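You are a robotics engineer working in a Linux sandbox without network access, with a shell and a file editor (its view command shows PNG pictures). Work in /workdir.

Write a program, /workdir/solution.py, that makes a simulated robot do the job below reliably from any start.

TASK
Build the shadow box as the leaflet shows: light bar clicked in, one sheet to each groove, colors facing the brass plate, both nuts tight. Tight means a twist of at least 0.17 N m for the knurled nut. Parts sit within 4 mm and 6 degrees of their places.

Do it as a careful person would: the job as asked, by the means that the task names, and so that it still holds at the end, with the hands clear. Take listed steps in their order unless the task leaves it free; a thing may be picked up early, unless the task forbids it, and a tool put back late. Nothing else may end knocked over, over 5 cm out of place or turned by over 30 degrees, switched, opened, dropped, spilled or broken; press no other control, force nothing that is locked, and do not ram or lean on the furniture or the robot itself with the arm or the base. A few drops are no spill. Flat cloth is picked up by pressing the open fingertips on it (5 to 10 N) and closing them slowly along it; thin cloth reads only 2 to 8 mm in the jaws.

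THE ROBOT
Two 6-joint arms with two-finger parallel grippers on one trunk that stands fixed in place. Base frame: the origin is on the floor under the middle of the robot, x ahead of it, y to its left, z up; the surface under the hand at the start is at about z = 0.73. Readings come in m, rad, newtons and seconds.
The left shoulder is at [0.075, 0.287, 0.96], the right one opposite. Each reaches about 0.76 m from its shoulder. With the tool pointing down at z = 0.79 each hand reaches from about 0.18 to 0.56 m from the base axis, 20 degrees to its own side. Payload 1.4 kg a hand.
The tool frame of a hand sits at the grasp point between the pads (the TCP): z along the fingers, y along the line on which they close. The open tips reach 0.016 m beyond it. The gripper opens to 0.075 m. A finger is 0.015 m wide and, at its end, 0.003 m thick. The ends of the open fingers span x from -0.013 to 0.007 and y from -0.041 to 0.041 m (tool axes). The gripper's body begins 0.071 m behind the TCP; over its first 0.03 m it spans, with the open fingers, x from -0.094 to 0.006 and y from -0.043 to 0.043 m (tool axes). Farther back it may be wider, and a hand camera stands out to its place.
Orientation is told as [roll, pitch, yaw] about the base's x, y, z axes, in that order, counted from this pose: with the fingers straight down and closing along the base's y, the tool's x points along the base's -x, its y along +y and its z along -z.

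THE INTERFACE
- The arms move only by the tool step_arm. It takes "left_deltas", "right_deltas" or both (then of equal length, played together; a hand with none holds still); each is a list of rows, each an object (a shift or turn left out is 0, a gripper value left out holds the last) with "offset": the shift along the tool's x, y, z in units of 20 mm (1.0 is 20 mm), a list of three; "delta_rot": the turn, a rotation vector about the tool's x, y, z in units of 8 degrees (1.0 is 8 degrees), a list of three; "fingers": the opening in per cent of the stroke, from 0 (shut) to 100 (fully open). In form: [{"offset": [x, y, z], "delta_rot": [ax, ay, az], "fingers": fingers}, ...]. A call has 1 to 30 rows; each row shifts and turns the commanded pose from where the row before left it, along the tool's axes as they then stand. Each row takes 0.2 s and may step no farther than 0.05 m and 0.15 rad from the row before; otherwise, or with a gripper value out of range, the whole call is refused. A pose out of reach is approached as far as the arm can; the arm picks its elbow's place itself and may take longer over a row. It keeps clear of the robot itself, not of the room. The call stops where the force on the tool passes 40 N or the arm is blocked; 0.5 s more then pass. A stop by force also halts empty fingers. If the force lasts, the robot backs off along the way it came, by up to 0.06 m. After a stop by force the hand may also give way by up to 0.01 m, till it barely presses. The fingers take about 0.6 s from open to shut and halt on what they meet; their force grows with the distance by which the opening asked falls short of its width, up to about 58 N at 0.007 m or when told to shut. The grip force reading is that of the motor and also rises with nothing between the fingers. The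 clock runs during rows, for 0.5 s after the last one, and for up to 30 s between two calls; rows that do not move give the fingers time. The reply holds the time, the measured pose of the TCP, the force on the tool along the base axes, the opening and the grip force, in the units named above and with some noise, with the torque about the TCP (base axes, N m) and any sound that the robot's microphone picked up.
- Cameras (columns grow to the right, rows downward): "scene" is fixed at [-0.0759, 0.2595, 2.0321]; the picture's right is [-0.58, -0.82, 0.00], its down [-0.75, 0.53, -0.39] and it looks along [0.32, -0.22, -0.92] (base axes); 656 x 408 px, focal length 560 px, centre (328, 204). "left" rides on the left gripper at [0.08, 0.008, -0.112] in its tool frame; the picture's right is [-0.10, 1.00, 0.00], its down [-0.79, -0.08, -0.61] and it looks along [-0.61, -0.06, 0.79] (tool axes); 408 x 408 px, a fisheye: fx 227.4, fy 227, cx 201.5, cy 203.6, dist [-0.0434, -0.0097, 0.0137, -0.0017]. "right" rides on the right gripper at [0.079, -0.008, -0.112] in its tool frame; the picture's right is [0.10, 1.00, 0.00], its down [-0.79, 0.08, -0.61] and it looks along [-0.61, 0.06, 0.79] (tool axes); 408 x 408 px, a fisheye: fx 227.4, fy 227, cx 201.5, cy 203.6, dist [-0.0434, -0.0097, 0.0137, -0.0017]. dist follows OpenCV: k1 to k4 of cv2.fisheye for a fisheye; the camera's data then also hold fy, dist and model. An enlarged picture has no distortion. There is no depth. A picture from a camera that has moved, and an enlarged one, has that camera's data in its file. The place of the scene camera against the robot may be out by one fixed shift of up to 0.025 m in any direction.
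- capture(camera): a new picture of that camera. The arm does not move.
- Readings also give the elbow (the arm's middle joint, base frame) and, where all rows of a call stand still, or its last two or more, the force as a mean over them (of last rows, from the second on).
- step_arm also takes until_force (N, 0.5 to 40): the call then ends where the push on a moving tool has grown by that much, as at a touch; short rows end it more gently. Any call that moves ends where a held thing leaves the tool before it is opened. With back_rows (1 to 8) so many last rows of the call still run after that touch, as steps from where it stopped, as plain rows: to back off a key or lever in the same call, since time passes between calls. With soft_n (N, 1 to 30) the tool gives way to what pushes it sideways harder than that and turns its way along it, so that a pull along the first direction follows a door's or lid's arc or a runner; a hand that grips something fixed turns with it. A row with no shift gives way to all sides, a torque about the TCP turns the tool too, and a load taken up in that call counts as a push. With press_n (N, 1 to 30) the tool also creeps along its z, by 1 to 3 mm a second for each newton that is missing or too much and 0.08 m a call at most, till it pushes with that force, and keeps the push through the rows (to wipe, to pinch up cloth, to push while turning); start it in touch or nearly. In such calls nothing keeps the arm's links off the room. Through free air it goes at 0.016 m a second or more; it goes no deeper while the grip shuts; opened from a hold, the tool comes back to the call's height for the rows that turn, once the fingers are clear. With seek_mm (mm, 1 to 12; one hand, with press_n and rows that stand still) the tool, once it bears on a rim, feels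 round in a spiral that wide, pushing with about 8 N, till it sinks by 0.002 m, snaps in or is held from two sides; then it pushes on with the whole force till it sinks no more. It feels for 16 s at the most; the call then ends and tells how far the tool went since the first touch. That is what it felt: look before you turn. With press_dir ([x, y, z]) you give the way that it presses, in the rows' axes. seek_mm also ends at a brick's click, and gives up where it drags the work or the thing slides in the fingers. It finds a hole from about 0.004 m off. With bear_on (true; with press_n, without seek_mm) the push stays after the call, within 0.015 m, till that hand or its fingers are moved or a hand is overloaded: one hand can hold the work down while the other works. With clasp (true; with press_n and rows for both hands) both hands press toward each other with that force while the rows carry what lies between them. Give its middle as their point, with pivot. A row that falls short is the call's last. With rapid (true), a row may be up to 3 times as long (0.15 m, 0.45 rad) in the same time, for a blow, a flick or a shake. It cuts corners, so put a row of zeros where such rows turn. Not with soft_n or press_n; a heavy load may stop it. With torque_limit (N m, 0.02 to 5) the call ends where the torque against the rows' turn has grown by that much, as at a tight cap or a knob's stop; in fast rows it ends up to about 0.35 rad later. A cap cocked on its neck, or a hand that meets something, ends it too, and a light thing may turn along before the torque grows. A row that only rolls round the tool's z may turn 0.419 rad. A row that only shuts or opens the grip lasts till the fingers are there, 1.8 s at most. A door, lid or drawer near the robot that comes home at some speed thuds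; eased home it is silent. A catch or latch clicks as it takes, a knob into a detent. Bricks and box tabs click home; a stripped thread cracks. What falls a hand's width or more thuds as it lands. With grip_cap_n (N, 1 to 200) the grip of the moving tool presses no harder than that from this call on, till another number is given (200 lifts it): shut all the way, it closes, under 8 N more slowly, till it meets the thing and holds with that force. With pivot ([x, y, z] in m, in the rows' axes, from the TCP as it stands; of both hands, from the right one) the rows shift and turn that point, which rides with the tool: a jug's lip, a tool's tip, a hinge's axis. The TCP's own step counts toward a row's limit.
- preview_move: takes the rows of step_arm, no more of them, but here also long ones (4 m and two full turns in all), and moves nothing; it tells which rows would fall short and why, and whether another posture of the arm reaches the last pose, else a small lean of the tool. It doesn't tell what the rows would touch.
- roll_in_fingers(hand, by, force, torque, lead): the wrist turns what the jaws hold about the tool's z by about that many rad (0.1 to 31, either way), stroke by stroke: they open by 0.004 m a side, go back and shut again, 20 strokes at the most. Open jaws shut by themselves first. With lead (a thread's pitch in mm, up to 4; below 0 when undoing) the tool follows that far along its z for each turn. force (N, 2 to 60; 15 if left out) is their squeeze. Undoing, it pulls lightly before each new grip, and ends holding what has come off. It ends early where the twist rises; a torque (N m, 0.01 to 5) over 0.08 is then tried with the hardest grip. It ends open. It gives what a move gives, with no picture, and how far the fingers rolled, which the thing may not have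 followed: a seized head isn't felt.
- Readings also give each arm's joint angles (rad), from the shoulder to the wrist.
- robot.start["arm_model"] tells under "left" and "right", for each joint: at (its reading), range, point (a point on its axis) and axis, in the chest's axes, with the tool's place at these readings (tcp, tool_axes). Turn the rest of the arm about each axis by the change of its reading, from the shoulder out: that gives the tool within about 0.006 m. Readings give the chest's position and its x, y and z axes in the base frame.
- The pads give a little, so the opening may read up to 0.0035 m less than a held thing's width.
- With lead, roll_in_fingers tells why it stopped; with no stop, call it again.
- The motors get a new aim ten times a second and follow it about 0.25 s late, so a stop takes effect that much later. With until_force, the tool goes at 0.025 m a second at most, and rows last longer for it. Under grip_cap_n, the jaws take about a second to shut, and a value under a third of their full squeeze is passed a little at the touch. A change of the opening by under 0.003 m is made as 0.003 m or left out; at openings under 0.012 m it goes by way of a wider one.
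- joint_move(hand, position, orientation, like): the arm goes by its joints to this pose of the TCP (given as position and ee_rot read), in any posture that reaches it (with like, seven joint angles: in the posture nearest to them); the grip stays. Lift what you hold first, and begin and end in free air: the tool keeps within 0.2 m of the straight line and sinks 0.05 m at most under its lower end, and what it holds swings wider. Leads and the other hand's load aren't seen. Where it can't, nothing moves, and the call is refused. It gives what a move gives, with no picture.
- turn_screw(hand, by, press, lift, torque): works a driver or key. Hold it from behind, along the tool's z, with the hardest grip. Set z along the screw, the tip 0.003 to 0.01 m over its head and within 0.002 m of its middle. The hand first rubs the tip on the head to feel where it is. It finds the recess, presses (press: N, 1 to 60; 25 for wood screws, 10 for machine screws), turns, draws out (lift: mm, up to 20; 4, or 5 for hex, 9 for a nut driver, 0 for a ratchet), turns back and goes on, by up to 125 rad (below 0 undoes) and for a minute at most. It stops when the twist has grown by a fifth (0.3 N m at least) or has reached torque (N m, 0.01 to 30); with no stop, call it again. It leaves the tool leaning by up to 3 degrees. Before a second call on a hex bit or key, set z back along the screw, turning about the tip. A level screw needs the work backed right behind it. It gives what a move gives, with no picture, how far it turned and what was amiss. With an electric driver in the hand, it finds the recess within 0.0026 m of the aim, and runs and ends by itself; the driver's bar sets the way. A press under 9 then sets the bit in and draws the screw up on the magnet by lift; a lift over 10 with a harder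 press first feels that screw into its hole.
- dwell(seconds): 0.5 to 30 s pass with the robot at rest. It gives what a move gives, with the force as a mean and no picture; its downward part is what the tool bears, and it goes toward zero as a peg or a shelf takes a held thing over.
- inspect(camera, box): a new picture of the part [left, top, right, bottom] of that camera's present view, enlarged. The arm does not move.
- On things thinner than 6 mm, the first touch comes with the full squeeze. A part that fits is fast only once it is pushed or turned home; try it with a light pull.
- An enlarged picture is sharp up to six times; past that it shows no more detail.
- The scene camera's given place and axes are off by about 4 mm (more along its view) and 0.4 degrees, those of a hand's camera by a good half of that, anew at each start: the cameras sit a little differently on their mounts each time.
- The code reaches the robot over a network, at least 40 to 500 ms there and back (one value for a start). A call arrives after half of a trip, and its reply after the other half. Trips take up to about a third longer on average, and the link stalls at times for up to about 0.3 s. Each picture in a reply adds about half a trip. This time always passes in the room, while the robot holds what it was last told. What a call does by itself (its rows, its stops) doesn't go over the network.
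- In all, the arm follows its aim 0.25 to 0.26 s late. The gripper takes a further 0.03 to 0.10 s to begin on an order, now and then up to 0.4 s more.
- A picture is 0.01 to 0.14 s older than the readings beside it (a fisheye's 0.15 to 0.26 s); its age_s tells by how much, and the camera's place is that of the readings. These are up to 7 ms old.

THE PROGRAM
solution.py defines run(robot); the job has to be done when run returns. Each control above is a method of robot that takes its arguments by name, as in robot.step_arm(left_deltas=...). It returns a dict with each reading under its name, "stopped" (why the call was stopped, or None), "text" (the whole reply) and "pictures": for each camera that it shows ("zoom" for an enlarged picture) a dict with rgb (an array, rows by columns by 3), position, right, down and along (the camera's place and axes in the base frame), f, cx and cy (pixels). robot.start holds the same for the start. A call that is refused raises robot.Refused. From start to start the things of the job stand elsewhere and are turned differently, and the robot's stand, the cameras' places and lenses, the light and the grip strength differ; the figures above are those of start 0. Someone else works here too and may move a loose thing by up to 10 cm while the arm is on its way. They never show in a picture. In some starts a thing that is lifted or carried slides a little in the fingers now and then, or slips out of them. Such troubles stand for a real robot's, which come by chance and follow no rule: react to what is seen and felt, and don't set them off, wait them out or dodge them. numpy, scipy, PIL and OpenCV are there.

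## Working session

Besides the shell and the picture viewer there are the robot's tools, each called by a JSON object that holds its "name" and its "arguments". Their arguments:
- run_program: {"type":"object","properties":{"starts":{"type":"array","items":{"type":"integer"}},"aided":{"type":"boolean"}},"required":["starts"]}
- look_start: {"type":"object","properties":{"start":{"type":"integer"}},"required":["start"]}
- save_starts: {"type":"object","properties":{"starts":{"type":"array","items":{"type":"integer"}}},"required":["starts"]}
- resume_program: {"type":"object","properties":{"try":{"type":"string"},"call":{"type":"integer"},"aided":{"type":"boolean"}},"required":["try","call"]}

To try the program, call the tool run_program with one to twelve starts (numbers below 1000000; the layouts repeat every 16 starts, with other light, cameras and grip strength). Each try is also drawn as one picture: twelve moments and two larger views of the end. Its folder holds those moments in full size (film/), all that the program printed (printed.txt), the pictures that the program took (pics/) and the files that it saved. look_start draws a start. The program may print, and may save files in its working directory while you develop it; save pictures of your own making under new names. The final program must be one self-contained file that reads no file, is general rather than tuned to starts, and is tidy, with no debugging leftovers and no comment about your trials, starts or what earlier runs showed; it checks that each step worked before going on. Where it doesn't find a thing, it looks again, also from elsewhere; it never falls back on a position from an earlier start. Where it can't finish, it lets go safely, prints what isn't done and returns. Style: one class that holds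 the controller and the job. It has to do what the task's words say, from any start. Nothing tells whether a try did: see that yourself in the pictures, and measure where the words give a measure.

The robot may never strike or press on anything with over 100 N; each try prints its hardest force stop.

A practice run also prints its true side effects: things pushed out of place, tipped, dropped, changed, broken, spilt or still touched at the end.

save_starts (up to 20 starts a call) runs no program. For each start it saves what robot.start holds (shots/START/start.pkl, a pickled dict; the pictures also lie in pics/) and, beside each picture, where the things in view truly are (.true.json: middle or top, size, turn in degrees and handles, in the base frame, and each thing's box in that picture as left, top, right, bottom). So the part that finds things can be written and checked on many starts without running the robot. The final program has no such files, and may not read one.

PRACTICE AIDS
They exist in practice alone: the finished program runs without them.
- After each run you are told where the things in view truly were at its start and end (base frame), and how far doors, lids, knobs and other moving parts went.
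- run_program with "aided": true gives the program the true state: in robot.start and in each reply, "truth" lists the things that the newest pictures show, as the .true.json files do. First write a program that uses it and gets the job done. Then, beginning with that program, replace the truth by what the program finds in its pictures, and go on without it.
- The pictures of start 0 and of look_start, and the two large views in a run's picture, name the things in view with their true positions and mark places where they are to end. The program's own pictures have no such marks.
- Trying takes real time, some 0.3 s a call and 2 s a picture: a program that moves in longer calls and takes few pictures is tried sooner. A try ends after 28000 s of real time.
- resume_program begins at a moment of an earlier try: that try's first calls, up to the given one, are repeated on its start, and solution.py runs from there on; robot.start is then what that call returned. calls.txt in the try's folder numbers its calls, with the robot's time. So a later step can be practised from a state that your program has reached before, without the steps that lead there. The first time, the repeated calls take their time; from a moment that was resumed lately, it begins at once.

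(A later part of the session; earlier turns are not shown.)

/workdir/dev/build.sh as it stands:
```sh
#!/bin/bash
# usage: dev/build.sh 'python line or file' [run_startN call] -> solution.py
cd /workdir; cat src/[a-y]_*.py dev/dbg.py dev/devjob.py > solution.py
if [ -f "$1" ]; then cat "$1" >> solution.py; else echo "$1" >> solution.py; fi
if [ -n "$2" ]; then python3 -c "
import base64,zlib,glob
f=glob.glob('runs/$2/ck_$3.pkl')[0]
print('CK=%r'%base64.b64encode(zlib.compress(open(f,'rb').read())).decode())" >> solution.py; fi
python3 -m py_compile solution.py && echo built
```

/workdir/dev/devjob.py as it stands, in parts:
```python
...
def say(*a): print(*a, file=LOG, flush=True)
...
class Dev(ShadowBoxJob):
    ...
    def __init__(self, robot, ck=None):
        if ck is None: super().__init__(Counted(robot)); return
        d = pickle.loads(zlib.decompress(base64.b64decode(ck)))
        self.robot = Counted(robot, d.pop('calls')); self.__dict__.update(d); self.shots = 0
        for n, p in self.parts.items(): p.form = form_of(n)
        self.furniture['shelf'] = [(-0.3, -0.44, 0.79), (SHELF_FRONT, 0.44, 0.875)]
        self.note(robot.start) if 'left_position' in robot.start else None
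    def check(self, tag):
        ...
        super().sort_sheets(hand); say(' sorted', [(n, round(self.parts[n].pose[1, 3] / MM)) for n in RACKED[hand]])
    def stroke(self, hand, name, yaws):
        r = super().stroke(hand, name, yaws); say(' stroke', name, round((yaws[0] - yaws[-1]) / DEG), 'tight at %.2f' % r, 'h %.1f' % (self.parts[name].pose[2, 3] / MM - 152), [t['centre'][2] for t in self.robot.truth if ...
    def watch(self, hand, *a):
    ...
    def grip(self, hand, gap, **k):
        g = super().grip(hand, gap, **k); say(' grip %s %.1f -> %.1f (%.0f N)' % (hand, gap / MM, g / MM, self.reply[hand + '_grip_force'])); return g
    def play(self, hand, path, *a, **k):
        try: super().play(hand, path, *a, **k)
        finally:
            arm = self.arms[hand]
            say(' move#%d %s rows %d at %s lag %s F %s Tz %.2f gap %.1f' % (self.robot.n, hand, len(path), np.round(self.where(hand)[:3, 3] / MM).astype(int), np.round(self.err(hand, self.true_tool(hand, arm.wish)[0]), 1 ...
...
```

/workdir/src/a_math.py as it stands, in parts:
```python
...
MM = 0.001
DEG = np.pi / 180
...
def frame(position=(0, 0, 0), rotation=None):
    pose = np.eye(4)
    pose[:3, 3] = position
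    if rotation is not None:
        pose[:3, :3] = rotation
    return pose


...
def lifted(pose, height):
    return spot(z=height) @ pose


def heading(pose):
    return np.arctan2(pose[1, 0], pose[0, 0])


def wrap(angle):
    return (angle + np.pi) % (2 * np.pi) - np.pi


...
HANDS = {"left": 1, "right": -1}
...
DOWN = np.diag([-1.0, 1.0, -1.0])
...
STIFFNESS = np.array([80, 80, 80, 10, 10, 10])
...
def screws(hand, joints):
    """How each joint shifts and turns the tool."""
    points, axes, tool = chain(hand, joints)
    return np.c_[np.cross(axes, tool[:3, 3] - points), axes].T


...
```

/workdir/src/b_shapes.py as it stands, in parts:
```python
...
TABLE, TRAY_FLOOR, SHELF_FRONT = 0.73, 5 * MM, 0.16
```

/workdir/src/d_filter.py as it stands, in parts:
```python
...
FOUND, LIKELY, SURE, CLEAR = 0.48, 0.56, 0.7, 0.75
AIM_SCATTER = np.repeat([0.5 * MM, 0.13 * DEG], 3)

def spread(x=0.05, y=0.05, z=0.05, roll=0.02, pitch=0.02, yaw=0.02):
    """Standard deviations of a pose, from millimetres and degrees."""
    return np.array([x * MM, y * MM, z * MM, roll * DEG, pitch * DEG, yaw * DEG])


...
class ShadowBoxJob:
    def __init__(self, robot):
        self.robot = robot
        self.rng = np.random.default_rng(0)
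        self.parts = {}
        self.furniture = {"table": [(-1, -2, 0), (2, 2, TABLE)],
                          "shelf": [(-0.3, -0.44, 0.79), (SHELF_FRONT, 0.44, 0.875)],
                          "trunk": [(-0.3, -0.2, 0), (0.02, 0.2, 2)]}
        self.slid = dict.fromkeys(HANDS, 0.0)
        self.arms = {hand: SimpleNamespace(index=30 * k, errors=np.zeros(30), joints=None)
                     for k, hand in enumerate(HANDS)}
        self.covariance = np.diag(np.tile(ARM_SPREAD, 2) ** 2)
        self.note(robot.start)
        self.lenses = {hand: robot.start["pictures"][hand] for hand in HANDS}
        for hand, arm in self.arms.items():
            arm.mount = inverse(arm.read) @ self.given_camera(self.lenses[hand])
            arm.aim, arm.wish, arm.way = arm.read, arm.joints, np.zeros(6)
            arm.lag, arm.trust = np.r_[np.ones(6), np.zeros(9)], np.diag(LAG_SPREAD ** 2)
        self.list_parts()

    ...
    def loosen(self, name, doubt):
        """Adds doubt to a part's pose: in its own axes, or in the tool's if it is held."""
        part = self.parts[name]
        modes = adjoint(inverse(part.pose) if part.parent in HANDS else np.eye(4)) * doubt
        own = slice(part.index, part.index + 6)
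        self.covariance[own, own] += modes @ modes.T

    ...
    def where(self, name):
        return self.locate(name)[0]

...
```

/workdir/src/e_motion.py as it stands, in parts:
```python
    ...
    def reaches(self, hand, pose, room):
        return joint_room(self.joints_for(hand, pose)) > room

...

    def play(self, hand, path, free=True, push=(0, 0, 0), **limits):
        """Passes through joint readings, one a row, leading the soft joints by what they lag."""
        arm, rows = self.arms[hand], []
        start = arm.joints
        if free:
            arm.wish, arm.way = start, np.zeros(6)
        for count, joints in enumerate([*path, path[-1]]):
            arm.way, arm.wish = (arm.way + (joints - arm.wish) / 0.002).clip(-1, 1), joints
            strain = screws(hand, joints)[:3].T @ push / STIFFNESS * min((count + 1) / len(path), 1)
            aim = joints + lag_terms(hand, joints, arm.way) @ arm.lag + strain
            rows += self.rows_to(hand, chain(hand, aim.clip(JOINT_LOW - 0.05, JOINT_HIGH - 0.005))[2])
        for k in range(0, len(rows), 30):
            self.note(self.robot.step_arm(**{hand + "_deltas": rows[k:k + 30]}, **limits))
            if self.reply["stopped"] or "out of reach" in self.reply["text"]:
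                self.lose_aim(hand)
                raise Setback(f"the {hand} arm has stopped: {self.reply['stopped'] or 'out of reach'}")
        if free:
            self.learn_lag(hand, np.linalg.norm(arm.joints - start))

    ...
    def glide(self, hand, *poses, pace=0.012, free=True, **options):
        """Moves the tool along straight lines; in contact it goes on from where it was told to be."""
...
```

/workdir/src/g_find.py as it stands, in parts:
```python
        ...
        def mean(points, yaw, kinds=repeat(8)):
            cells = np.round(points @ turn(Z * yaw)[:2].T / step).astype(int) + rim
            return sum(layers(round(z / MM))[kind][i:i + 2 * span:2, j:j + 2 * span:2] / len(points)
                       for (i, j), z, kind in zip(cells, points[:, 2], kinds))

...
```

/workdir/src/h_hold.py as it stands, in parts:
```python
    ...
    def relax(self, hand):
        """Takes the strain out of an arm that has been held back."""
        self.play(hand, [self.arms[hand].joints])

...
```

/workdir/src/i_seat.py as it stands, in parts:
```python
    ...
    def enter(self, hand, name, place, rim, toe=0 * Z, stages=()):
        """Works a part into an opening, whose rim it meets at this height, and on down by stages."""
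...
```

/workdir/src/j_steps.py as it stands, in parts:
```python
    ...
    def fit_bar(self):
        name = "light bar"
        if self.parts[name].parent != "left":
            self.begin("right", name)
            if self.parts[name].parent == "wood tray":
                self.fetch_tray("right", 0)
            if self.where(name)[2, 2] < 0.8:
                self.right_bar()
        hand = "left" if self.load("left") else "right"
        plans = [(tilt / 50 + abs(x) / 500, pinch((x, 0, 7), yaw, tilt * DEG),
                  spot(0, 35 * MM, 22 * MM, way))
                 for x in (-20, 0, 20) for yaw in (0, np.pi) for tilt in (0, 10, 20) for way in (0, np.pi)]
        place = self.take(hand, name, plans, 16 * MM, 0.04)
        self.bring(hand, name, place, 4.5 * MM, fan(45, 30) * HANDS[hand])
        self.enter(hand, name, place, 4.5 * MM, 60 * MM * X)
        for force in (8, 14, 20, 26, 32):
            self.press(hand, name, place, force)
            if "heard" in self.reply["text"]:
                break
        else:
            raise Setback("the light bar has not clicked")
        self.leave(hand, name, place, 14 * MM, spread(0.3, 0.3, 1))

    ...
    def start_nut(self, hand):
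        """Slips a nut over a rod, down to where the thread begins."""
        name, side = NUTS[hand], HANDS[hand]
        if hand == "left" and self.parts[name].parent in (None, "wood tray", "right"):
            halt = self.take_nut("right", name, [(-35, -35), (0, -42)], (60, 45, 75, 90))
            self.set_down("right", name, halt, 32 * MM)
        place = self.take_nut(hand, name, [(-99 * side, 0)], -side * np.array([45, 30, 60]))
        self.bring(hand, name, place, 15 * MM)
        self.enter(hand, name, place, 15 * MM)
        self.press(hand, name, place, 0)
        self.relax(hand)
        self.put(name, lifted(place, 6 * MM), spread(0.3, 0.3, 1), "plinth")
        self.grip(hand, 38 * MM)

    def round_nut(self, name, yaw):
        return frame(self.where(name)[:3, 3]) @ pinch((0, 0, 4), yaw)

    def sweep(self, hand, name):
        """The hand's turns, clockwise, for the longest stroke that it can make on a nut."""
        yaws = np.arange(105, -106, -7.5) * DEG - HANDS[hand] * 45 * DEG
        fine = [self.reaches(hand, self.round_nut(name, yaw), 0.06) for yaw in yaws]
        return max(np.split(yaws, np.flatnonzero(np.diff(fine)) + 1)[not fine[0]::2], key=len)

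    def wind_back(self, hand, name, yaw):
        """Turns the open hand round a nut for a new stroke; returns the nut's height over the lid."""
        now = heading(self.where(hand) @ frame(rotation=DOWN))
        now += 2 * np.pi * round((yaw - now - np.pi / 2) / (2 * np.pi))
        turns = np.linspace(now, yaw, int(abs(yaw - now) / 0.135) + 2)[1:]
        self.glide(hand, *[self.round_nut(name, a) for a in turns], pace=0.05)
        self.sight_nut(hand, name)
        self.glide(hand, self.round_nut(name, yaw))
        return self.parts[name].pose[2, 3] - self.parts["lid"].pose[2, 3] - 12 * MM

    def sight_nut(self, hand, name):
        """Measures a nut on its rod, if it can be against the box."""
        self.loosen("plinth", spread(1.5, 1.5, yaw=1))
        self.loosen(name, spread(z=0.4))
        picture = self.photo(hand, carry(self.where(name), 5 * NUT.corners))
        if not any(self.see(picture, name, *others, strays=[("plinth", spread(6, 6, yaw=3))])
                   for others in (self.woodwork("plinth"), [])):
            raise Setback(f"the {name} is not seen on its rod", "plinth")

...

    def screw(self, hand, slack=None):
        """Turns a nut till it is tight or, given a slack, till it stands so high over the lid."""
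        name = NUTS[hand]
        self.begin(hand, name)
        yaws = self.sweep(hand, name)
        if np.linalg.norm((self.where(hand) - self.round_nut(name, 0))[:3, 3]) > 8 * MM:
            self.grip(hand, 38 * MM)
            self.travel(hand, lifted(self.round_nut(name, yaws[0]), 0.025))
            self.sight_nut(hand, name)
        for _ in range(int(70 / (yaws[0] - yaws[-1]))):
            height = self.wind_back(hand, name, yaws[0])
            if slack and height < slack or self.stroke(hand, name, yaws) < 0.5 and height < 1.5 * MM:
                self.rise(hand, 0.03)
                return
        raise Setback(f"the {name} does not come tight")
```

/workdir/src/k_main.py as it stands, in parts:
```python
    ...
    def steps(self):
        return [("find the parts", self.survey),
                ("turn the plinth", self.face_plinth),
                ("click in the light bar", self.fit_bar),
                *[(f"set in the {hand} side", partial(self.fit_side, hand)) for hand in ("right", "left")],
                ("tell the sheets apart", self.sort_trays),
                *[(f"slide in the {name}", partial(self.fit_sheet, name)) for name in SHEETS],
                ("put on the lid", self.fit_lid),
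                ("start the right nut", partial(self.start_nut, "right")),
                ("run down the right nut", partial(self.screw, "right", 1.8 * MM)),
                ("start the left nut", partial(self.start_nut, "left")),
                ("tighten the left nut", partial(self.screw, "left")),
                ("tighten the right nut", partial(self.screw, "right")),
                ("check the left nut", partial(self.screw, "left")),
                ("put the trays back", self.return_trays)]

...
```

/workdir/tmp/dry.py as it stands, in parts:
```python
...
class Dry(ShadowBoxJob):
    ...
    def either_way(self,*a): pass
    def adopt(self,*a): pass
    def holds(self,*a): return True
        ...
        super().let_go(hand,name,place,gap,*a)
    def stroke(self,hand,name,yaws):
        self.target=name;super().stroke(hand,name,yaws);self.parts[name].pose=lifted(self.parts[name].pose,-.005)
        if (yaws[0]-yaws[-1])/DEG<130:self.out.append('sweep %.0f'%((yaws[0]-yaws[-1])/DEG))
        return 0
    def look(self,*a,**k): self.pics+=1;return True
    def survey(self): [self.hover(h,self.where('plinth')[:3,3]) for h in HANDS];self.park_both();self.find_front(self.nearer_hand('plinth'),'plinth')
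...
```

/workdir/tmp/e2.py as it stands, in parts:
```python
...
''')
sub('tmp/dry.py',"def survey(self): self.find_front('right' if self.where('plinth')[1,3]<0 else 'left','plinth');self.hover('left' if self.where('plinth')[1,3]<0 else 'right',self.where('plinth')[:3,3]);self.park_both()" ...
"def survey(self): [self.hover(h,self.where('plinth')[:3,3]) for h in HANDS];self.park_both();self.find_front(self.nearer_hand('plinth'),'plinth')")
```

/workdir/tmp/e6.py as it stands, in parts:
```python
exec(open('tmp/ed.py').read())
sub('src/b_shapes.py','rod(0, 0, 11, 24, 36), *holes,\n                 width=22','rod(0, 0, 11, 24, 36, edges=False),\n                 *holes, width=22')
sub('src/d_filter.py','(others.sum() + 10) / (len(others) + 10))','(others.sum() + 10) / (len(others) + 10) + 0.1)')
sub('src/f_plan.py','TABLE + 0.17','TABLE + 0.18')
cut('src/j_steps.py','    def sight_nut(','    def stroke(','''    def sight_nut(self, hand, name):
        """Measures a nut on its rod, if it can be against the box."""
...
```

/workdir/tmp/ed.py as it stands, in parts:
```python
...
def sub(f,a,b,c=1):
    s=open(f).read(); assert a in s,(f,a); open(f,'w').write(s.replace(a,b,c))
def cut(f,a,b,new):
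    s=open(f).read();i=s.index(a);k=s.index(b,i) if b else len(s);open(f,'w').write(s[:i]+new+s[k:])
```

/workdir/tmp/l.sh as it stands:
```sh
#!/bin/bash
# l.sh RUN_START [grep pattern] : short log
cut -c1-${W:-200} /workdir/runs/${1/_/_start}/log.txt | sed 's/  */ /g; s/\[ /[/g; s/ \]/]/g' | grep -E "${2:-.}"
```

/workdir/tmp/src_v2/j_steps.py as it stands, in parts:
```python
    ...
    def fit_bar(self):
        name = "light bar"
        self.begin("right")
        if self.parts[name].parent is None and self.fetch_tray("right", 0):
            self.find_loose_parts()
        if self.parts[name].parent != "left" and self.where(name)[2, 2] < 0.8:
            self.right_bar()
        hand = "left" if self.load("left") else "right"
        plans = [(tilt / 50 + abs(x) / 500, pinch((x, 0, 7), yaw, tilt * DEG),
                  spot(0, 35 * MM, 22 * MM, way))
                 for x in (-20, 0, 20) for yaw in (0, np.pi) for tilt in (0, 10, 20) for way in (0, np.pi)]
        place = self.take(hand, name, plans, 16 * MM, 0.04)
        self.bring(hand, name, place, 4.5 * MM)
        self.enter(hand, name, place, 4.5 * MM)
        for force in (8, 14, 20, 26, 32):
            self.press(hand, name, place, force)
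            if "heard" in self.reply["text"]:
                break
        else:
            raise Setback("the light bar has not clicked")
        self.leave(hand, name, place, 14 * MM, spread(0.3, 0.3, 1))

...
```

View /workdir/tmp/m.png

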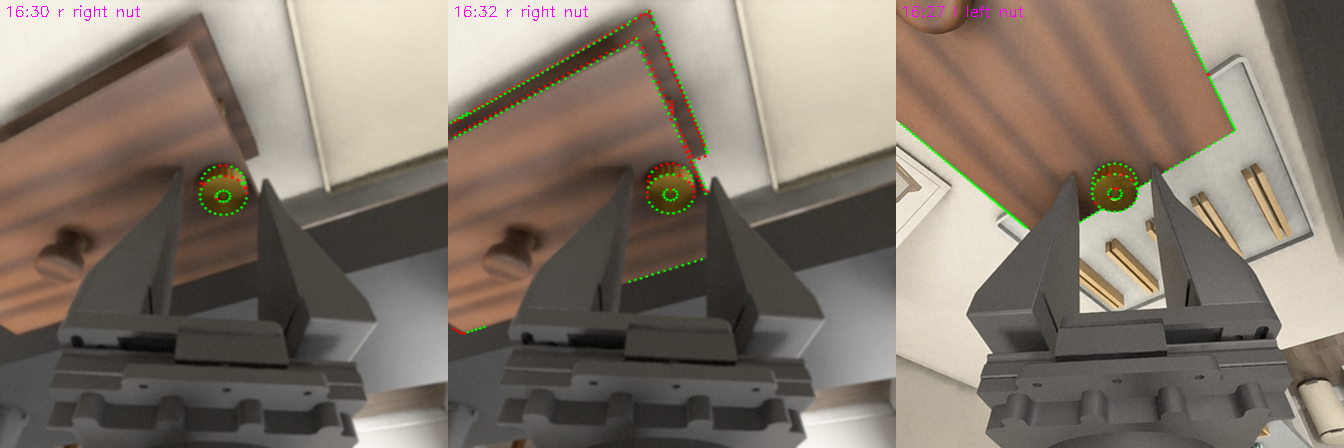

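```bash
cd /workdir && python3 - <<'E'
exec(open('tmp/ed.py').read())
sub('src/e_motion.py','''        start = arm.joints
        if free:''','''        start = arm.joints
        pushes = np.linspace(arm.push, push, min(len(path), 3) + 1)[1:]
        if free:''')
sub('src/e_motion.py','''            strain = screws(hand, joints)[:3].T @ push / STIFFNESS * min((count + 1) / len(path), 1)
''','''            arm.push = pushes[min(count, len(pushes) - 1)]
            strain = screws(hand, joints)[:3].T @ arm.push / STIFFNESS
''')
sub('src/e_motion.py','push=(0, 0, 0)','push=0 * Z')
sub('src/e_motion.py','''        arm.aim, arm.wish, arm.way = arm.read, arm.joints, np.zeros(6)
''','''        arm.aim, arm.wish, arm.way, arm.push = arm.read, arm.joints, np.zeros(6), 0 * Z
''')
sub('src/d_filter.py','arm.aim, arm.wish, arm.way = arm.read, arm.joints, np.zeros(6)','arm.aim, arm.wish, arm.way, arm.push = arm.read, arm.joints, np.zeros(6), 0 * Z')
cut('src/j_steps.py','    def stroke(self','    def screw(self','''    def twist(self, hand, name):
        """Turns a nut on in small steps, and tells if it takes the twist that is asked for."""
        for yaw in self.facing(hand) - np.arange(1, 25) * 2 * DEG:
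            pose = self.round_nut(name, yaw)
            if not self.reaches(hand, pose, 0.02):
                break
            self.glide(hand, pose, free=False, push=-BEARING * Z)
            if self.reply[hand + "_torque"][2] > TIGHT + WRIST_FRICTION:
                return True
        return False

    def stroke(self, hand, name, yaws, seating):
        """Turns a nut on and tells if it is tight. Bearing on its seat keeps the box still."""
        self.grip(hand, 0)
        start, tight = self.facing(hand), False
        if self.holds(hand, name):
            try:
                self.play(hand, [self.arms[hand].wish] * 3, free=False, push=-BEARING * Z * seating)
                self.glide(hand, *[self.round_nut(name, yaw) for yaw in yaws], pace=0.05,
                           free=False, push=self.arms[hand].push, torque_limit=TIGHT)
            except Setback:
                tight = seating and self.holds(hand, name) and self.twist(hand, name)
        turns = (start - self.facing(hand)) / (2 * np.pi)
        self.relax(hand)
        self.grip(hand, 38 * MM)
        self.parts[name].pose = lifted(self.parts[name].pose, -turns * PITCH)
        return tight

''')
sub('src/j_steps.py','''            if slack and height < slack or self.stroke(hand, name, yaws) < 0.5 and height < 1.5 * MM:''','''            if slack and height < slack or self.stroke(hand, name, yaws, height < 3 * MM):''')
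sub('src/j_steps.py','''        now = heading(self.where(hand) @ frame(rotation=DOWN))
        now += 2 * np.pi * round((yaw - now - np.pi / 2) / (2 * np.pi))
''','''        now = self.facing(hand)
''')
sub('src/j_steps.py','''    def sweep(self''','''    def facing(self, hand):
        """The hand's turn about the upright, counted so that it does not jump within its range."""
        middle = -HANDS[hand] * 45 * DEG
        return middle + wrap(heading(self.where(hand) @ frame(rotation=DOWN)) - middle)

    def sweep(self''')
sub('src/d_filter.py','''AIM_SCATTER =''','''# A nut's pitch, the twist that makes it tight, what the joints add to that, and the push on it.
PITCH, TIGHT, WRIST_FRICTION, BEARING = 1 * MM, 0.17, 0.16, 10
AIM_SCATTER =''')
sub('dev/devjob.py','''    def stroke(self, hand, name, yaws):
        r = super().stroke(hand, name, yaws); say(' stroke', name, round((yaws[0] - yaws[-1]) / DEG), 'tight at %.2f' % r, 'h %.1f' % (self.parts[name].pose[2, 3] / MM - 152), [t['centre'][2] for t in self.robot.truth if 'nut' in t['name']]); return r''','''    def stroke(self, hand, name, yaws, *a):
        r = super().stroke(hand, name, yaws, *a); say(' stroke', name, round((yaws[0] - yaws[-1]) / DEG), 'tight', r, 'h %.1f' % (self.parts[name].pose[2, 3] / MM - 152), [(t['centre'][2], t['yaw']) for t in self.robot.truth if 'nut' in t['name'] or 'lid' in t['name']]); return r''')
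sub('dev/devjob.py','''        self.furniture['shelf'] = [(-0.3, -0.44, 0.79), (SHELF_FRONT, 0.44, 0.875)]
''','''        for a in self.arms.values(): a.push = getattr(a, 'push', 0 * Z)
''')
sub('tmp/dry.py','''    def stroke(self,hand,name,yaws):
        self.target=name;super().stroke(hand,name,yaws);''','''    def stroke(self,hand,name,yaws,*a):
        self.target=name;super().stroke(hand,name,yaws,*a);''')
sub('tmp/dry.py','''        return 0
''','''        return a[0]
''')
E
grep -n "def world" -A25 tmp/feas.py | head -50; dev/build.sh '' 035_start16 811; timeout 200 python3 tmp/dry.py 3
```

```text
8:def world(s):
9-    j=ShadowBoxJob(SimpleNamespace(start=pickle.load(open(f'/workdir/shots/{s}/start.pkl','rb'))))
10-    seed_truth(j,truth(s))
11-    for h,sd in HANDS.items(): j.arms[h].joints=solve(h,frame((0.21, 0.44 * sd, 1.02), pointing(40 * DEG * sd, 10 * DEG)))
12-    return j
13-def pin(tip,yaw,tilt,lean=0): return frame(np.array(tip)*MM,pointing(yaw*DEG,tilt*DEG,lean*DEG))@frame(-TIP)
14-def rep(j,hand,name,params,stations,gap,pref=lambda p:0,ign=()):
15-    opts=[(pref(p),[s@pin(*p) for s in stations]) for p in params]
16-    t=time.time();k,c=j.best_pose(hand,opts,gap,ignore=[name,*ign]);cl=j.gauge(hand,gap,[name,*ign])
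17-    qs=[j.joints_for(hand,p) for p in opts[k][1]]
18-    return '%s %s c%.2f room %s cl %s'%(name,params[k],c,[round(joint_room(q)/DEG) for q in qs],[round(cl(q)/MM) for q in qs])
19-if __name__=='__main__':
20-  for s in map(int,sys.argv[1:]):
21-    j=world(s);tx=(j.where('paper tray')[0,3]+j.where('wood tray')[0,3])/2;my=(j.where('paper tray')[1,3]+j.where('wood tray')[1,3])/2
22-    PL=spot(max(.27,tx-.11),my,TABLE,-np.pi/2);j.put('plinth',PL,spread());print('---',s,PL[:2,3])
23-    j.put('side0',PL@spot(-.07825,0,.008),spread());j.put('side1',PL@spot(.07825,0,.008,np.pi),spread())
24-    for k,n in enumerate('back moon fir squirrel cat rabbit front'.split()):
25-        hand='right' if n in('back','front') else 'left'
26-        G=PL@spot(0,(3-k)*.014,.0255);W=j.where(n)
27-        params=[((x,0,100),0 if hand=='right' else 180,t,l) for x in(-30,-15,0,15,30) for t in(0,10,15,20,25,30,35,40) for l in (0,)]
28-        params=[(a,180 if hand=='right' else 0,c,d) for a,b,c,d in params]
29-        print(rep(j,hand,n,params,[W,lifted(W,.03),lifted(G,.122),G],.007,lambda p:abs(p[0][0])*.002))
30-        j.put(n,G,spread())
builtTraceback (most recent call last):
  File "/workdir/tmp/dry.py", line 51, in <module>
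    try:f()
        ~^^
  File "<string>", line 1722, in screw
  File "<string>", line 1671, in wind_back
  File "<string>", line 1679, in sight_nut
  File "<string>", line 677, in photo
AttributeError: 'types.SimpleNamespace' object has no attribute 'inspect'
```

```bash
cd /workdir && sed -i 's/    def adopt(self,\*a): pass/    def adopt(self,*a): pass\n    def sight_nut(self,*a): pass/' tmp/dry.py && timeout 200 python3 tmp/dry.py 3
```

```text
3: rows 2933 47s | !tight release light bar -3.7
```

{"name": "resume_program", "arguments": {"try": "035_start16", "call": 811, "aided": true}}

```text
start 16: the program ran to its end; ended at 1848 s after 329 calls; force stops 0; side effects: none; picture: runs/036_start16/film.png
truly, at the start (base frame, m): shadow box plinth middle [0.324, -0.066, 0.813], turned -170.0 degrees; grooved side middle [0.235, 0.145, 0.801], turned -90.0 degrees; grooved side middle [0.385, 0.145, 0.801], turned -90.0 degrees; rabbit paper-cut middle [0.312, 0.278, 0.791], turned -90.0 degrees; cat paper-cut middle [0.436, 0.278, 0.791], turned -90.0 degrees; squirrel paper-cut middle [0.188, 0.278, 0.791], turned -90.0 degrees; fir paper-cut middle [0.374, 0.278, 0.791], turned -90.0 degrees; moon paper-cut middle [0.249, 0.278, 0.791], turned -90.0 degrees; front pane middle [0.385, -0.33, 0.791], turned -92.0 degrees; back board middle [0.433, -0.332, 0.791], turned -92.0 degrees; shadow box lid middle [0.222, -0.324, 0.753], turned -92.0 degrees; light bar middle [0.329, -0.328, 0.744], turned -92.0 degrees; knurled nut middle [0.333, -0.227, 0.742], turned 88.0 degrees; knurled nut middle [0.326, -0.429, 0.742], turned 88.0 degrees; woodwork tray middle [0.305, -0.327, 0.742], turned -92.0 degrees; paper-cut tray middle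 [0.31, 0.24, 0.742], turned -90.0 degrees
truly, at the end (base frame, m): shadow box plinth middle [0.294, -0.026, 0.813], turned -88.0 degrees; grooved side middle [0.292, 0.052, 0.805], turned -88.0 degrees; grooved side middle [0.297, -0.103, 0.805], turned 92.0 degrees; rabbit paper-cut middle [0.266, -0.025, 0.813], turned -88.0 degrees; front pane middle [0.253, -0.025, 0.813], turned -88.0 degrees; shadow box lid middle [0.295, -0.027, 0.897], turned -88.0 degrees; knurled nut middle [0.298, -0.125, 0.889], turned -69.0 degrees; knurled nut middle [0.257, 0.006, 0.901], turned -144.0 degrees; paper-cut tray middle [0.337, 0.239, 0.742], turned -89.0 degrees; woodwork tray middle [0.305, -0.327, 0.742], turned -92.0 degrees; shadow box leaflet middle [0.608, -0.153, 0.863], turned -87.0 degrees
Setback: the left arm has stopped: out of reach.
Setback: the left nut is not seen on its rod.
Setback: the plinth is not to be found.
Setback: the plinth is not to be found.
Setback: the plinth is not to be found.
Setback: the plinth is not to be found.
Not done: check the left nut, put the trays back.
```

```bash
cd /workdir && W=150 tmp/l.sh 036_16 | grep -v "grip left 38\|grip right 38" | head -120
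```

```text
 truth#811 grooved side [296 -103 805 92 0]
 truth#811 knurled nut [256 8 890 -144 0]
 #812 step_arm: left hand out of reach, approached as far as the arm can: row 27 (row 27: joint 6 at its end (1 is at the shoulder); short by 0.005 
 move#812 left rows 28 at [140 -51 974] lag [0. 0. 0. 0. 0. 0.] F [0. 2.2 -1.8] Tz -0.10 gap 38.2
!! right nut: the left arm has stopped: out of reach @screw>begin>park>travel>swing>play>play
 ?? model off: left nut [-34. -63. 0.]
== before recovery (): checkpoint 813 t=1491 cpu=1
 move#814 left rows 1 at [140 -51 974] lag [-0. -0.2 0.1 -0. 0. 0.] F [0.2 2. -1.7] Tz -0.10 gap 38.2
 move#815 right rows 1 at [214 -439 1018] lag [1.1 0.5 -0.6 -0. -0.1 0.] F [-0.4 -0.5 -1.2] Tz 0.01 gap 31.7
 move#817 left rows 31 at [196 442 1022] lag [-14.4 1.9 1.5 0.9 0.2 1.7] F [1.7 0.4 1.1] Tz 0.00 gap 38.2
 move#819 right rows 26 at [289 -127 929] lag [-2.4 0.6 -1.1 0.1 -0. 0.2] F [0.2 -0.4 -0.5] Tz -0.02 gap 37.8
 see[0] right q0.44/0.35/0.50 n355 s1.1 right nut [2. 0. 1.1] [0.41 -0.05 0.23]; plinth [-2.3 -1.1 1.2] [-0.4 0.11 0.23] 0.52/51 0.58/149 0.00
 move#821 right rows 5 at [292 -127 905] lag [-0.3 -1.1 0.6 -0.4 0. 0.] F [0.8 -0.7 0.9] Tz 0.01 gap 37.8
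 see[1] right q0.45/0.42/0.42 n342 s1.4 FAIL right nut [0. 0. -0.] [0. -0. 0.]; plinth [0. 0. -0.] [0. 0. -0.] 0.44/50 0.51/147 0.00/0 0.00/0 
 see[1] right q0.61/0.65/0.65 n50 s0.8 right nut [-1.5 -0.7 -0.3] [-0. -0. 0.17] 
 move#823 right rows 3 at [293 -127 905] lag [-0. 0.4 -0.1 -0.1 -0.1 0.3] F [-0.3 1.9 1.2] Tz -0.03 gap 37.8
 grip right 0.0 -> 21.2 (58 N)
 move#825 right rows 3 at [290 -127 903] lag [-2.1 0.2 -1.8 -0.2 0.5 0.3] F [0.2 1.4 9.5] Tz -0.01 gap 21.2
 move#826 right rows 29 at [289 -127 903] lag [-3. 0.7 -2.7 0. 0.6 0.5] F [0.9 2.5 8.] Tz 0.06 gap 21.2
 move#827 right rows 1 at [290 -125 904] lag [0.4 1.7 1.2 0.3 -0.1 0.1] F [0.7 0. 0.8] Tz 0.02 gap 21.2
 stroke right nut 210 tight False h 1.8 [(0.889, -88.0), (0.89, -13.0), (0.89, -144.0)]
 move#830 right rows 32 at [293 -128 903] lag [0.2 -0. -0.7 -0.1 -0.1 -0.3] F [0.3 0.1 -0.4] Tz -0.03 gap 38.5
 see[2] right q0.42/0.42/0.33 n339 s1.2 FAIL right nut [0. 0. 0.] [0. -0. -0.]; plinth [0. 0. -0.] [-0. 0. -0.] 0.41/51 0.51/147 0.00/0 0.00/0 0.4
 see[2] right q0.62/0.63/0.63 n51 s0.2 right nut [0.1 0.2 -0.1] [0.02 0.01 -0.04] 
 move#832 right rows 3 at [292 -128 904] lag [-0.5 -0.3 -0.1 -0.1 0. 0.1] F [0.3 -0.9 -1.4] Tz -0.01 gap 38.5
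 grip right 0.0 -> 21.2 (58 N)
 move#834 right rows 3 at [290 -128 902] lag [-2.8 -0.3 -1.8 -0. 0.6 0.3] F [0.1 2.2 7.7] Tz -0.06 gap 21.2
 move#835 right rows 29 at [289 -127 901] lag [-3.5 0.1 -2.6 -0.1 0.6 0.9] F [2.1 2.1 7.9] Tz 0.09 gap 21.2
 move#836 right rows 1 at [289 -125 902] lag [0.2 1.9 0.9 0.3 -0.1 0.2] F [-1. -0.5 0.7] Tz -0.01 gap 21.2
 stroke right nut 210 tight False h 1.2 [(0.89, -88.0), (0.89, 138.0), (0.891, -144.0)]
 move#839 right rows 32 at [293 -128 904] lag [0.3 -0.6 0.1 0.1 -0. -0.4] F [1.3 0.5 -0.2] Tz -0.04 gap 38.5
 see[3] right q0.38/0.40/0.40 n343 s1.2 FAIL right nut [0. 0. 0.] [0. 0. -0.]; plinth [0. 0. 0.] [0. -0. 0.] 0.39/51 0.50/149 0.00/0 0.00/0 0.45/1
 see[3] right q0.58/0.59/0.59 n51 s0.4 right nut [0.1 0.9 -0.2] [0.02 0.01 -0.25] 
 move#841 right rows 3 at [291 -127 903] lag [-0.6 0. -0.2 -0.1 -0. 0.2] F [2.7 -0.4 0.6] Tz 0.01 gap 38.5
 grip right 0.0 -> 21.2 (58 N)
 move#843 right rows 3 at [289 -127 902] lag [-2.6 0.5 -1.8 0.1 0.7 0.3] F [0.8 0.1 8.4] Tz -0.05 gap 21.2
 #844 step_arm: stopped in row 13 (right hand): the torque grew by the amount asked; the commanded pose is now the measured one
 move#844 right rows 29 at [291 -128 902] lag [0. 0. 0. 0. 0. 0.] F [1. 1. 2.1] Tz 0.01 gap 21.2
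 move#845 right rows 1 at [290 -128 901] lag [-1.4 -0.7 -2.1 -0.4 0.5 1.2] F [0.8 1.1 5.6] Tz 0.11 gap 21.2
 move#846 right rows 1 at [290 -128 901] lag [-1.6 -0.9 -2.6 -0.4 0.5 1.6] F [-1.8 -1. 7.7] Tz 0.09 gap 21.2
 move#847 right rows 1 at [290 -128 901] lag [-1.7 -0.9 -2.8 -0.5 0.4 1.6] F [-1.2 -1.9 10.3] Tz 0.08 gap 21.2
 move#848 right rows 1 at [290 -128 901] lag [-1.7 -0.9 -2.8 -0.6 0.6 1.6] F [-1.7 -1. 9.2] Tz 0.12 gap 21.2
 move#849 right rows 1 at [290 -128 901] lag [-1.6 -0.8 -2.5 -0.7 0.8 1.8] F [-1.5 -0.7 8.8] Tz 0.09 gap 21.2
 move#850 right rows 1 at [290 -128 901] lag [-1.7 -0.8 -2.4 -0.8 0.6 1.9] F [0.2 -1. 7.7] Tz 0.08 gap 21.2
 move#851 right rows 1 at [290 -128 901] lag [-1.8 -0.9 -2.5 -0.7 0.6 1.7] F [-0.2 -1. 8.4] Tz 0.11 gap 21.2
 move#852 right rows 1 at [290 -128 901] lag [-1.8 -1. -2.5 -0.6 0.5 1.9] F [-1.1 -0.6 9.1] Tz 0.13 gap 21.2
 move#853 right rows 1 at [290 -128 901] lag [-1.8 -1. -2.5 -0.6 0.5 1.8] F [0.5 0.2 10.5] Tz 0.15 gap 21.2
 move#854 right rows 1 at [290 -128 901] lag [-1.9 -1. -2.5 -0.5 0.5 1.8] F [-0.5 1. 7.3] Tz 0.11 gap 21.2
 move#855 right rows 1 at [290 -128 901] lag [-1.9 -0.9 -2.5 -0.6 0.7 1.7] F [1.4 -0.1 8.7] Tz 0.17 gap 21.2
 move#856 right rows 1 at [290 -128 901] lag [-2. -0.9 -2.6 -0.6 0.7 1.8] F [-1.7 -0.1 9.1] Tz 0.15 gap 21.2
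 move#857 right rows 1 at [290 -128 901] lag [-2. -0.9 -2.5 -0.6 0.7 1.7] F [-0.7 -0.5 7.4] Tz 0.13 gap 21.2
 move#858 right rows 1 at [290 -128 901] lag [-2. -1.1 -2.9 -0.6 0.8 2.] F [-2.2 1.1 9.3] Tz 0.12 gap 21.2
 truth#859 knurled nut [256 6 896 -144 3]
 move#859 right rows 1 at [290 -128 901] lag [-2.1 -1.1 -2.8 -0.5 0.7 1.5] F [-1.9 -1.6 9.1] Tz 0.13 gap 21.2
 move#860 right rows 1 at [290 -128 901] lag [-2. -1.1 -2.8 -0.8 0.6 1.8] F [-0.1 -0.5 9.2] Tz 0.14 gap 21.2
 move#861 right rows 1 at [290 -128 901] lag [-2. -1.2 -2.8 -0.6 0.7 1.9] F [-1.6 -1.1 9.6] Tz 0.13 gap 21.2
 move#862 right rows 1 at [290 -128 901] lag [-2. -1.1 -2.9 -0.6 0.8 2.] F [-2.1 -1.2 9.5] Tz 0.17 gap 21.2
 move#863 right rows 1 at [290 -128 900] lag [-2.1 -1.2 -2.9 -0.6 0.8 1.8] F [-2. -1.8 8.6] Tz 0.13 gap 21.2
 move#864 right rows 1 at [290 -128 901] lag [-2.1 -1.2 -2.8 -0.6 0.8 1.9] F [-1. -0.9 8.4] Tz 0.16 gap 21.2
 move#865 right rows 1 at [290 -128 901] lag [-2.2 -0.9 -2.8 -0.7 0.8 2.] F [-0.3 1. 10.7] Tz 0.13 gap 21.2
 move#866 right rows 1 at [289 -128 901] lag [-2.3 -0.9 -2.5 -0.5 0.9 1.7] F [2. 1.7 10.7] Tz 0.15 gap 21.2
 move#867 right rows 1 at [289 -128 901] lag [-2.3 -1. -2.6 -0.4 0.7 1.9] F [1.8 2.5 9.9] Tz 0.11 gap 21.2
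 move#868 right rows 1 at [289 -128 901] lag [-2.4 -1. -2.5 -0.4 0.6 1.9] F [1.9 1.8 11.3] Tz 0.13 gap 21.2
 move#869 right rows 1 at [289 -128 902] lag [-0.2 0.2 0.8 0. 0. 0.2] F [-0.2 1.2 1.9] Tz 0.03 gap 21.2
 stroke right nut 210 tight False h 0.8 [(0.894, -88.0), (0.889, 14.0), (0.896, -144.0)]
 move#871 right rows 21 at [291 -127 901] lag [-0.2 -0.2 -2.2 0.1 0.4 0.] F [1.6 1. 0.1] Tz -0.04 gap 38.5
 see[4] right q0.42/0.43/0.41 n338 s1.6 FAIL right nut [-0. 0. 0.] [-0. 0. 0.]; plinth [0. 0. 0.] [-0. -0. -0.] 0.51/51 0.47/146 0.00/0 0.00/0 0.3
 see[4] right q0.65/0.67/0.66 n50 s0.4 right nut [-0.6 -0.5 -0.2] [0.02 0.01 0.13] 
 move#873 right rows 3 at [291 -128 903] lag [-1.5 -0.5 -0.3 -0.2 0.4 0.2] F [0.1 0.3 -0.7] Tz -0.03 gap 38.5
 grip right 0.0 -> 21.2 (58 N)
 move#875 right rows 3 at [288 -126 901] lag [-3.6 1.2 -1.7 0.2 0.9 0.3] F [-0.4 0.2 5.6] Tz 0.00 gap 21.2
 #876 step_arm: stopped in row 3 (right hand): the torque grew by the amount asked; the commanded pose is now the measured one
 move#876 right rows 29 at [290 -126 902] lag [0. 0. 0. 0. 0. 0.] F [0.1 1.8 2.7] Tz -0.09 gap 21.2
 move#877 right rows 1 at [289 -127 901] lag [-3.1 0.6 -2.3 -0. 0.9 1.4] F [-1.6 -1.2 8.7] Tz 0.06 gap 21.2
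 move#878 right rows 1 at [289 -127 900] lag [-3.4 1. -2.6 0.1 0.9 1.9] F [-1.2 0.5 8.1] Tz 0.15 gap 21.2
 move#879 right rows 1 at [289 -127 900] lag [-3.2 0.9 -2.7 0.2 0.8 2.2] F [-0.6 -0.5 8.] Tz 0.14 gap 21.2
 move#880 right rows 1 at [289 -127 900] lag [-3.3 1.1 -2.7 -0. 1.1 1.8] F [-0.7 -1.5 8.4] Tz 0.08 gap 21.2
 truth#881 shadow box lid [294 -27 894 -88 4]
 move#881 right rows 1 at [289 -127 900] lag [-3.2 0.9 -2.6 0.1 1.1 2.1] F [-0.5 0.3 8.] Tz 0.10 gap 21.2
 move#882 right rows 1 at [289 -127 900] lag [-3.3 1.1 -2.6 0.1 1. 2.2] F [-0.8 0.5 8.] Tz 0.09 gap 21.2
 move#883 right rows 1 at [289 -127 900] lag [-3.1 0.8 -2.5 0.2 1.1 2.4] F [-0.2 0.1 8.4] Tz 0.14 gap 21.2
 move#884 right rows 1 at [289 -127 900] lag [-3.3 0.8 -2.6 0.2 0.9 2.4] F [0.1 -0.3 9.] Tz 0.14 gap 21.2
 move#885 right rows 1 at [289 -127 900] lag [-3. 0.6 -2.7 0.2 1. 1.8] F [-0.3 -0.9 8.3] Tz 0.10 gap 21.2
 move#886 right rows 1 at [289 -127 900] lag [-3. 0.5 -2.7 0.2 0.9 2.1] F [-1. -0.4 8.1] Tz 0.09 gap 21.2
 move#887 right rows 1 at [289 -127 900] lag [-3. 0.3 -2.8 0.2 0.9 1.9] F [-0.4 -0.8 8.2] Tz 0.12 gap 21.2
 move#888 right rows 1 at [289 -127 900] lag [-3. 0.5 -2.8 0.1 1. 1.9] F [-2. -0.6 8.5] Tz 0.08 gap 21.2
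 move#889 right rows 1 at [289 -127 900] lag [-3.1 0.4 -2.8 -0.2 1.2 1.8] F [-0.8 -3.6 8.5] Tz 0.16 gap 21.2
 move#890 right rows 1 at [289 -127 900] lag [-2.7 0.4 -2.9 0.1 0.9 2.] F [-1.4 0.3 9.5] Tz 0.06 gap 21.2
 move#891 right rows 1 at [289 -127 900] lag [-2.8 0.4 -2.8 0. 0.9 2.] F [-1.2 -0.1 8.5] Tz 0.06 gap 21.2
 move#892 right rows 1 at [289 -127 900] lag [-2.8 0.5 -2.8 0.1 0.7 2.1] F [-0.5 -0.2 8.2] Tz 0.05 gap 21.2
 move#893 right rows 1 at [290 -127 900] lag [-2.6 0.5 -2.9 0. 0.8 2.1] F [-1.5 -0.4 9.] Tz 0.12 gap 21.2
 move#894 right rows 1 at [290 -127 900] lag [-2.5 0.7 -2.8 0. 0.7 2.2] F [-0.6 -0.5 8.6] Tz 0.08 gap 21.2
 move#895 right rows 1 at [290 -127 900] lag [-2.5 0.7 -2.8 -0.1 0.7 2.2] F [-0.6 -0.8 7.6] Tz 0.05 gap 21.2
 move#896 right rows 1 at [290 -127 900] lag [-2.5 0.8 -2.8 -0.2 0.7 2.] F [-1.7 -1.2 8.9] Tz 0.09 gap 21.2
 move#897 right rows 1 at [290 -127 900] lag [-2.3 0.7 -2.9 -0.1 0.6 2.3] F [-0.6 -0.6 8.8] Tz 0.07 gap 21.2
 move#898 right rows 1 at [290 -127 900] lag [-2.5 0.3 -2.9 -0.1 0.7 1.9] F [-1.8 0. 7.4] Tz 0.03 gap 21.2
 move#899 right rows 1 at [290 -127 900] lag [-2.5 0.3 -3. -0. 0.5 2.3] F [-1. -0.6 9.3] Tz 0.09 gap 21.2
 move#900 right rows 1 at [290 -127 900] lag [-2.5 0.4 -3. 0. 0.5 2.1] F [-1.1 -0.2 7.6] Tz 0.03 gap 21.2
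 move#901 right rows 1 at [290 -127 901] lag [0.5 0.6 1.2 -0.1 -0.3 0.3] F [0.2 0.6 3.3] Tz -0.04 gap 21.2
 stroke right nut 210 tight False h 0.6 [(0.896, -88.0), (0.889, -33.0), (0.899, -144.0)]
 move#903 right rows 11 at [289 -129 901] lag [-2.8 -1.6 -2.2 0.1 0.5 0.9] F [0. 1.6 0.6] Tz -0.01 gap 38.2
 see[5] right q0.42/0.42/0.41 n351 s1.2 FAIL right nut [0. -0. 0.] [0. -0. -0.]; plinth [-0. 0. -0.] [-0. -0. 0.] 0.52/50 0.51/149 0.00/0 0.00/0 
 see[5] right q0.59/0.58/0.59 n50 s0.3 right nut [-0.4 0.2 0.] [0.01 0.01 -0.08] 
 move#905 right rows 4 at [292 -126 903] lag [-0. 2. 0.2 0.3 0.3 0.1] F [0.1 0.2 0.] Tz -0.01 gap 38.2
 grip right 0.0 -> 21.6 (58 N)
 move#907 right rows 3 at [289 -127 901] lag [-2.8 0.7 -1.7 -0. 1.1 0.1] F [-0.8 -1. 8.] Tz 0.03 gap 21.6
 #908 step_arm: stopped in row 4 (right hand): the torque grew by the amount asked; the commanded pose is now the measured one
 move#908 right rows 29 at [292 -126 903] lag [0. 0. 0. 0. 0. 0.] F [-0.3 0. 1.4] Tz -0.02 gap 21.6
 move#909 right rows 1 at [291 -127 901] lag [-1.4 0.7 -1.6 0.5 0.6 1.3] F [2.1 1.7 9.7] Tz 0.06 gap 21.6
 move#910 right rows 1 at [291 -127 901] lag [-1.3 0.8 -1.9 0.3 0.6 1.4] F [-1.3 -2.5 8.3] Tz 0.08 gap 21.6
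 move#911 right rows 1 at [291 -127 901] lag [-1.4 1.2 -1.9 0.3 0.7 1.4] F [-1.3 -0.6 10.1] Tz 0.07 gap 21.6
 move#912 right rows 1 at [290 -127 901] lag [-1.4 0.6 -2. 0.3 0.7 1.3] F [-1.1 -1.2 7.4] Tz 0.11 gap 21.6
 move#913 right rows 1 at [291 -127 901] lag [-1.4 1.1 -2. 0.5 0.3 1.8] F [0.4 -0.6 10.2] Tz 0.11 gap 21.6
 move#914 right rows 1 at [290 -127 901] lag [-1.5 1. -2. 0.4 0.5 1.3] F [0.7 0.4 8.1] Tz 0.10 gap 21.6
 move#915 right rows 1 at [291 -128 901] lag [-1.2 0.4 -2.3 0.3 0.5 1.6] F [-1. -1.5 7.9] Tz 0.08 gap 21.6
 move#916 right rows 1 at [291 -127 901] lag [-1.3 0.7 -2.2 0.2 0.6 1.1] F [1.6 -0.4 9.3] Tz 0.10 gap 21.6
 move#917 right rows 1 at [291 -128 900] lag [-1.2 0.5 -2.4 0.2 0.5 1.4] F [0.1 -1.1 7.8] Tz 0.06 gap 21.6
 move#918 right rows 1 at [291 -128 900] lag [-1.2 0.5 -2.4 0.2 0.4 1.4] F [-0.2 -0.5 7.4] Tz 0.03 gap 21.6
 move#919 right rows 1 at [291 -128 901] lag [-1.3 0.4 -2.3 0.1 0.4 1.6] F [-0.7 0.3 8.5] Tz 0.05 gap 21.6
 move#920 right rows 1 at [291 -128 900] lag [-1. 0.5 -2.5 0.1 0.4 1.3] F [-1.5 -0.6 7.9] Tz 0.08 gap 21.6
```

```bash
cd /workdir && python3 - <<'E'
exec(open('tmp/ed.py').read())
cut('src/j_steps.py','    def twist(self','    def stroke(self','''    def twist(self, hand, name):
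        """Turns a nut on in small steps, and tells if it takes the twist that is asked for."""
        torques = [0]
        for yaw in self.facing(hand) - np.arange(1, 21) * 3 * DEG:
            pose = self.round_nut(name, yaw)
            if not self.reaches(hand, pose, 0.02):
                break
            self.glide(hand, pose, pace=0.05, free=False, push=-BEARING * Z)
            torques.append(self.reply[hand + "_torque"][2])
            if np.mean(torques[-2:]) > TIGHT + WRIST_FRICTION:
                return True
        return False

''')
sub('src/j_steps.py','torque_limit=TIGHT)','torque_limit=1.5 * TIGHT)')
sub('src/j_steps.py','self.enter(hand, name, place, 4.5 * MM, 60 * MM * X)','self.enter(hand, name, place, 4.5 * MM)')
sub('src/j_steps.py','self.loosen(name, spread(z=0.4))','self.loosen(name, spread(z=0.25))')
sub('src/j_steps.py','lifted(place, 6 * MM), spread(0.3, 0.3, 1)','lifted(place, 6 * MM), spread(0.3, 0.3, 0.6)')
sub('src/k_main.py','"right", 1.8 * MM','"right", 2 * MM')
E
dev/build.sh ''
```

```text
built
```

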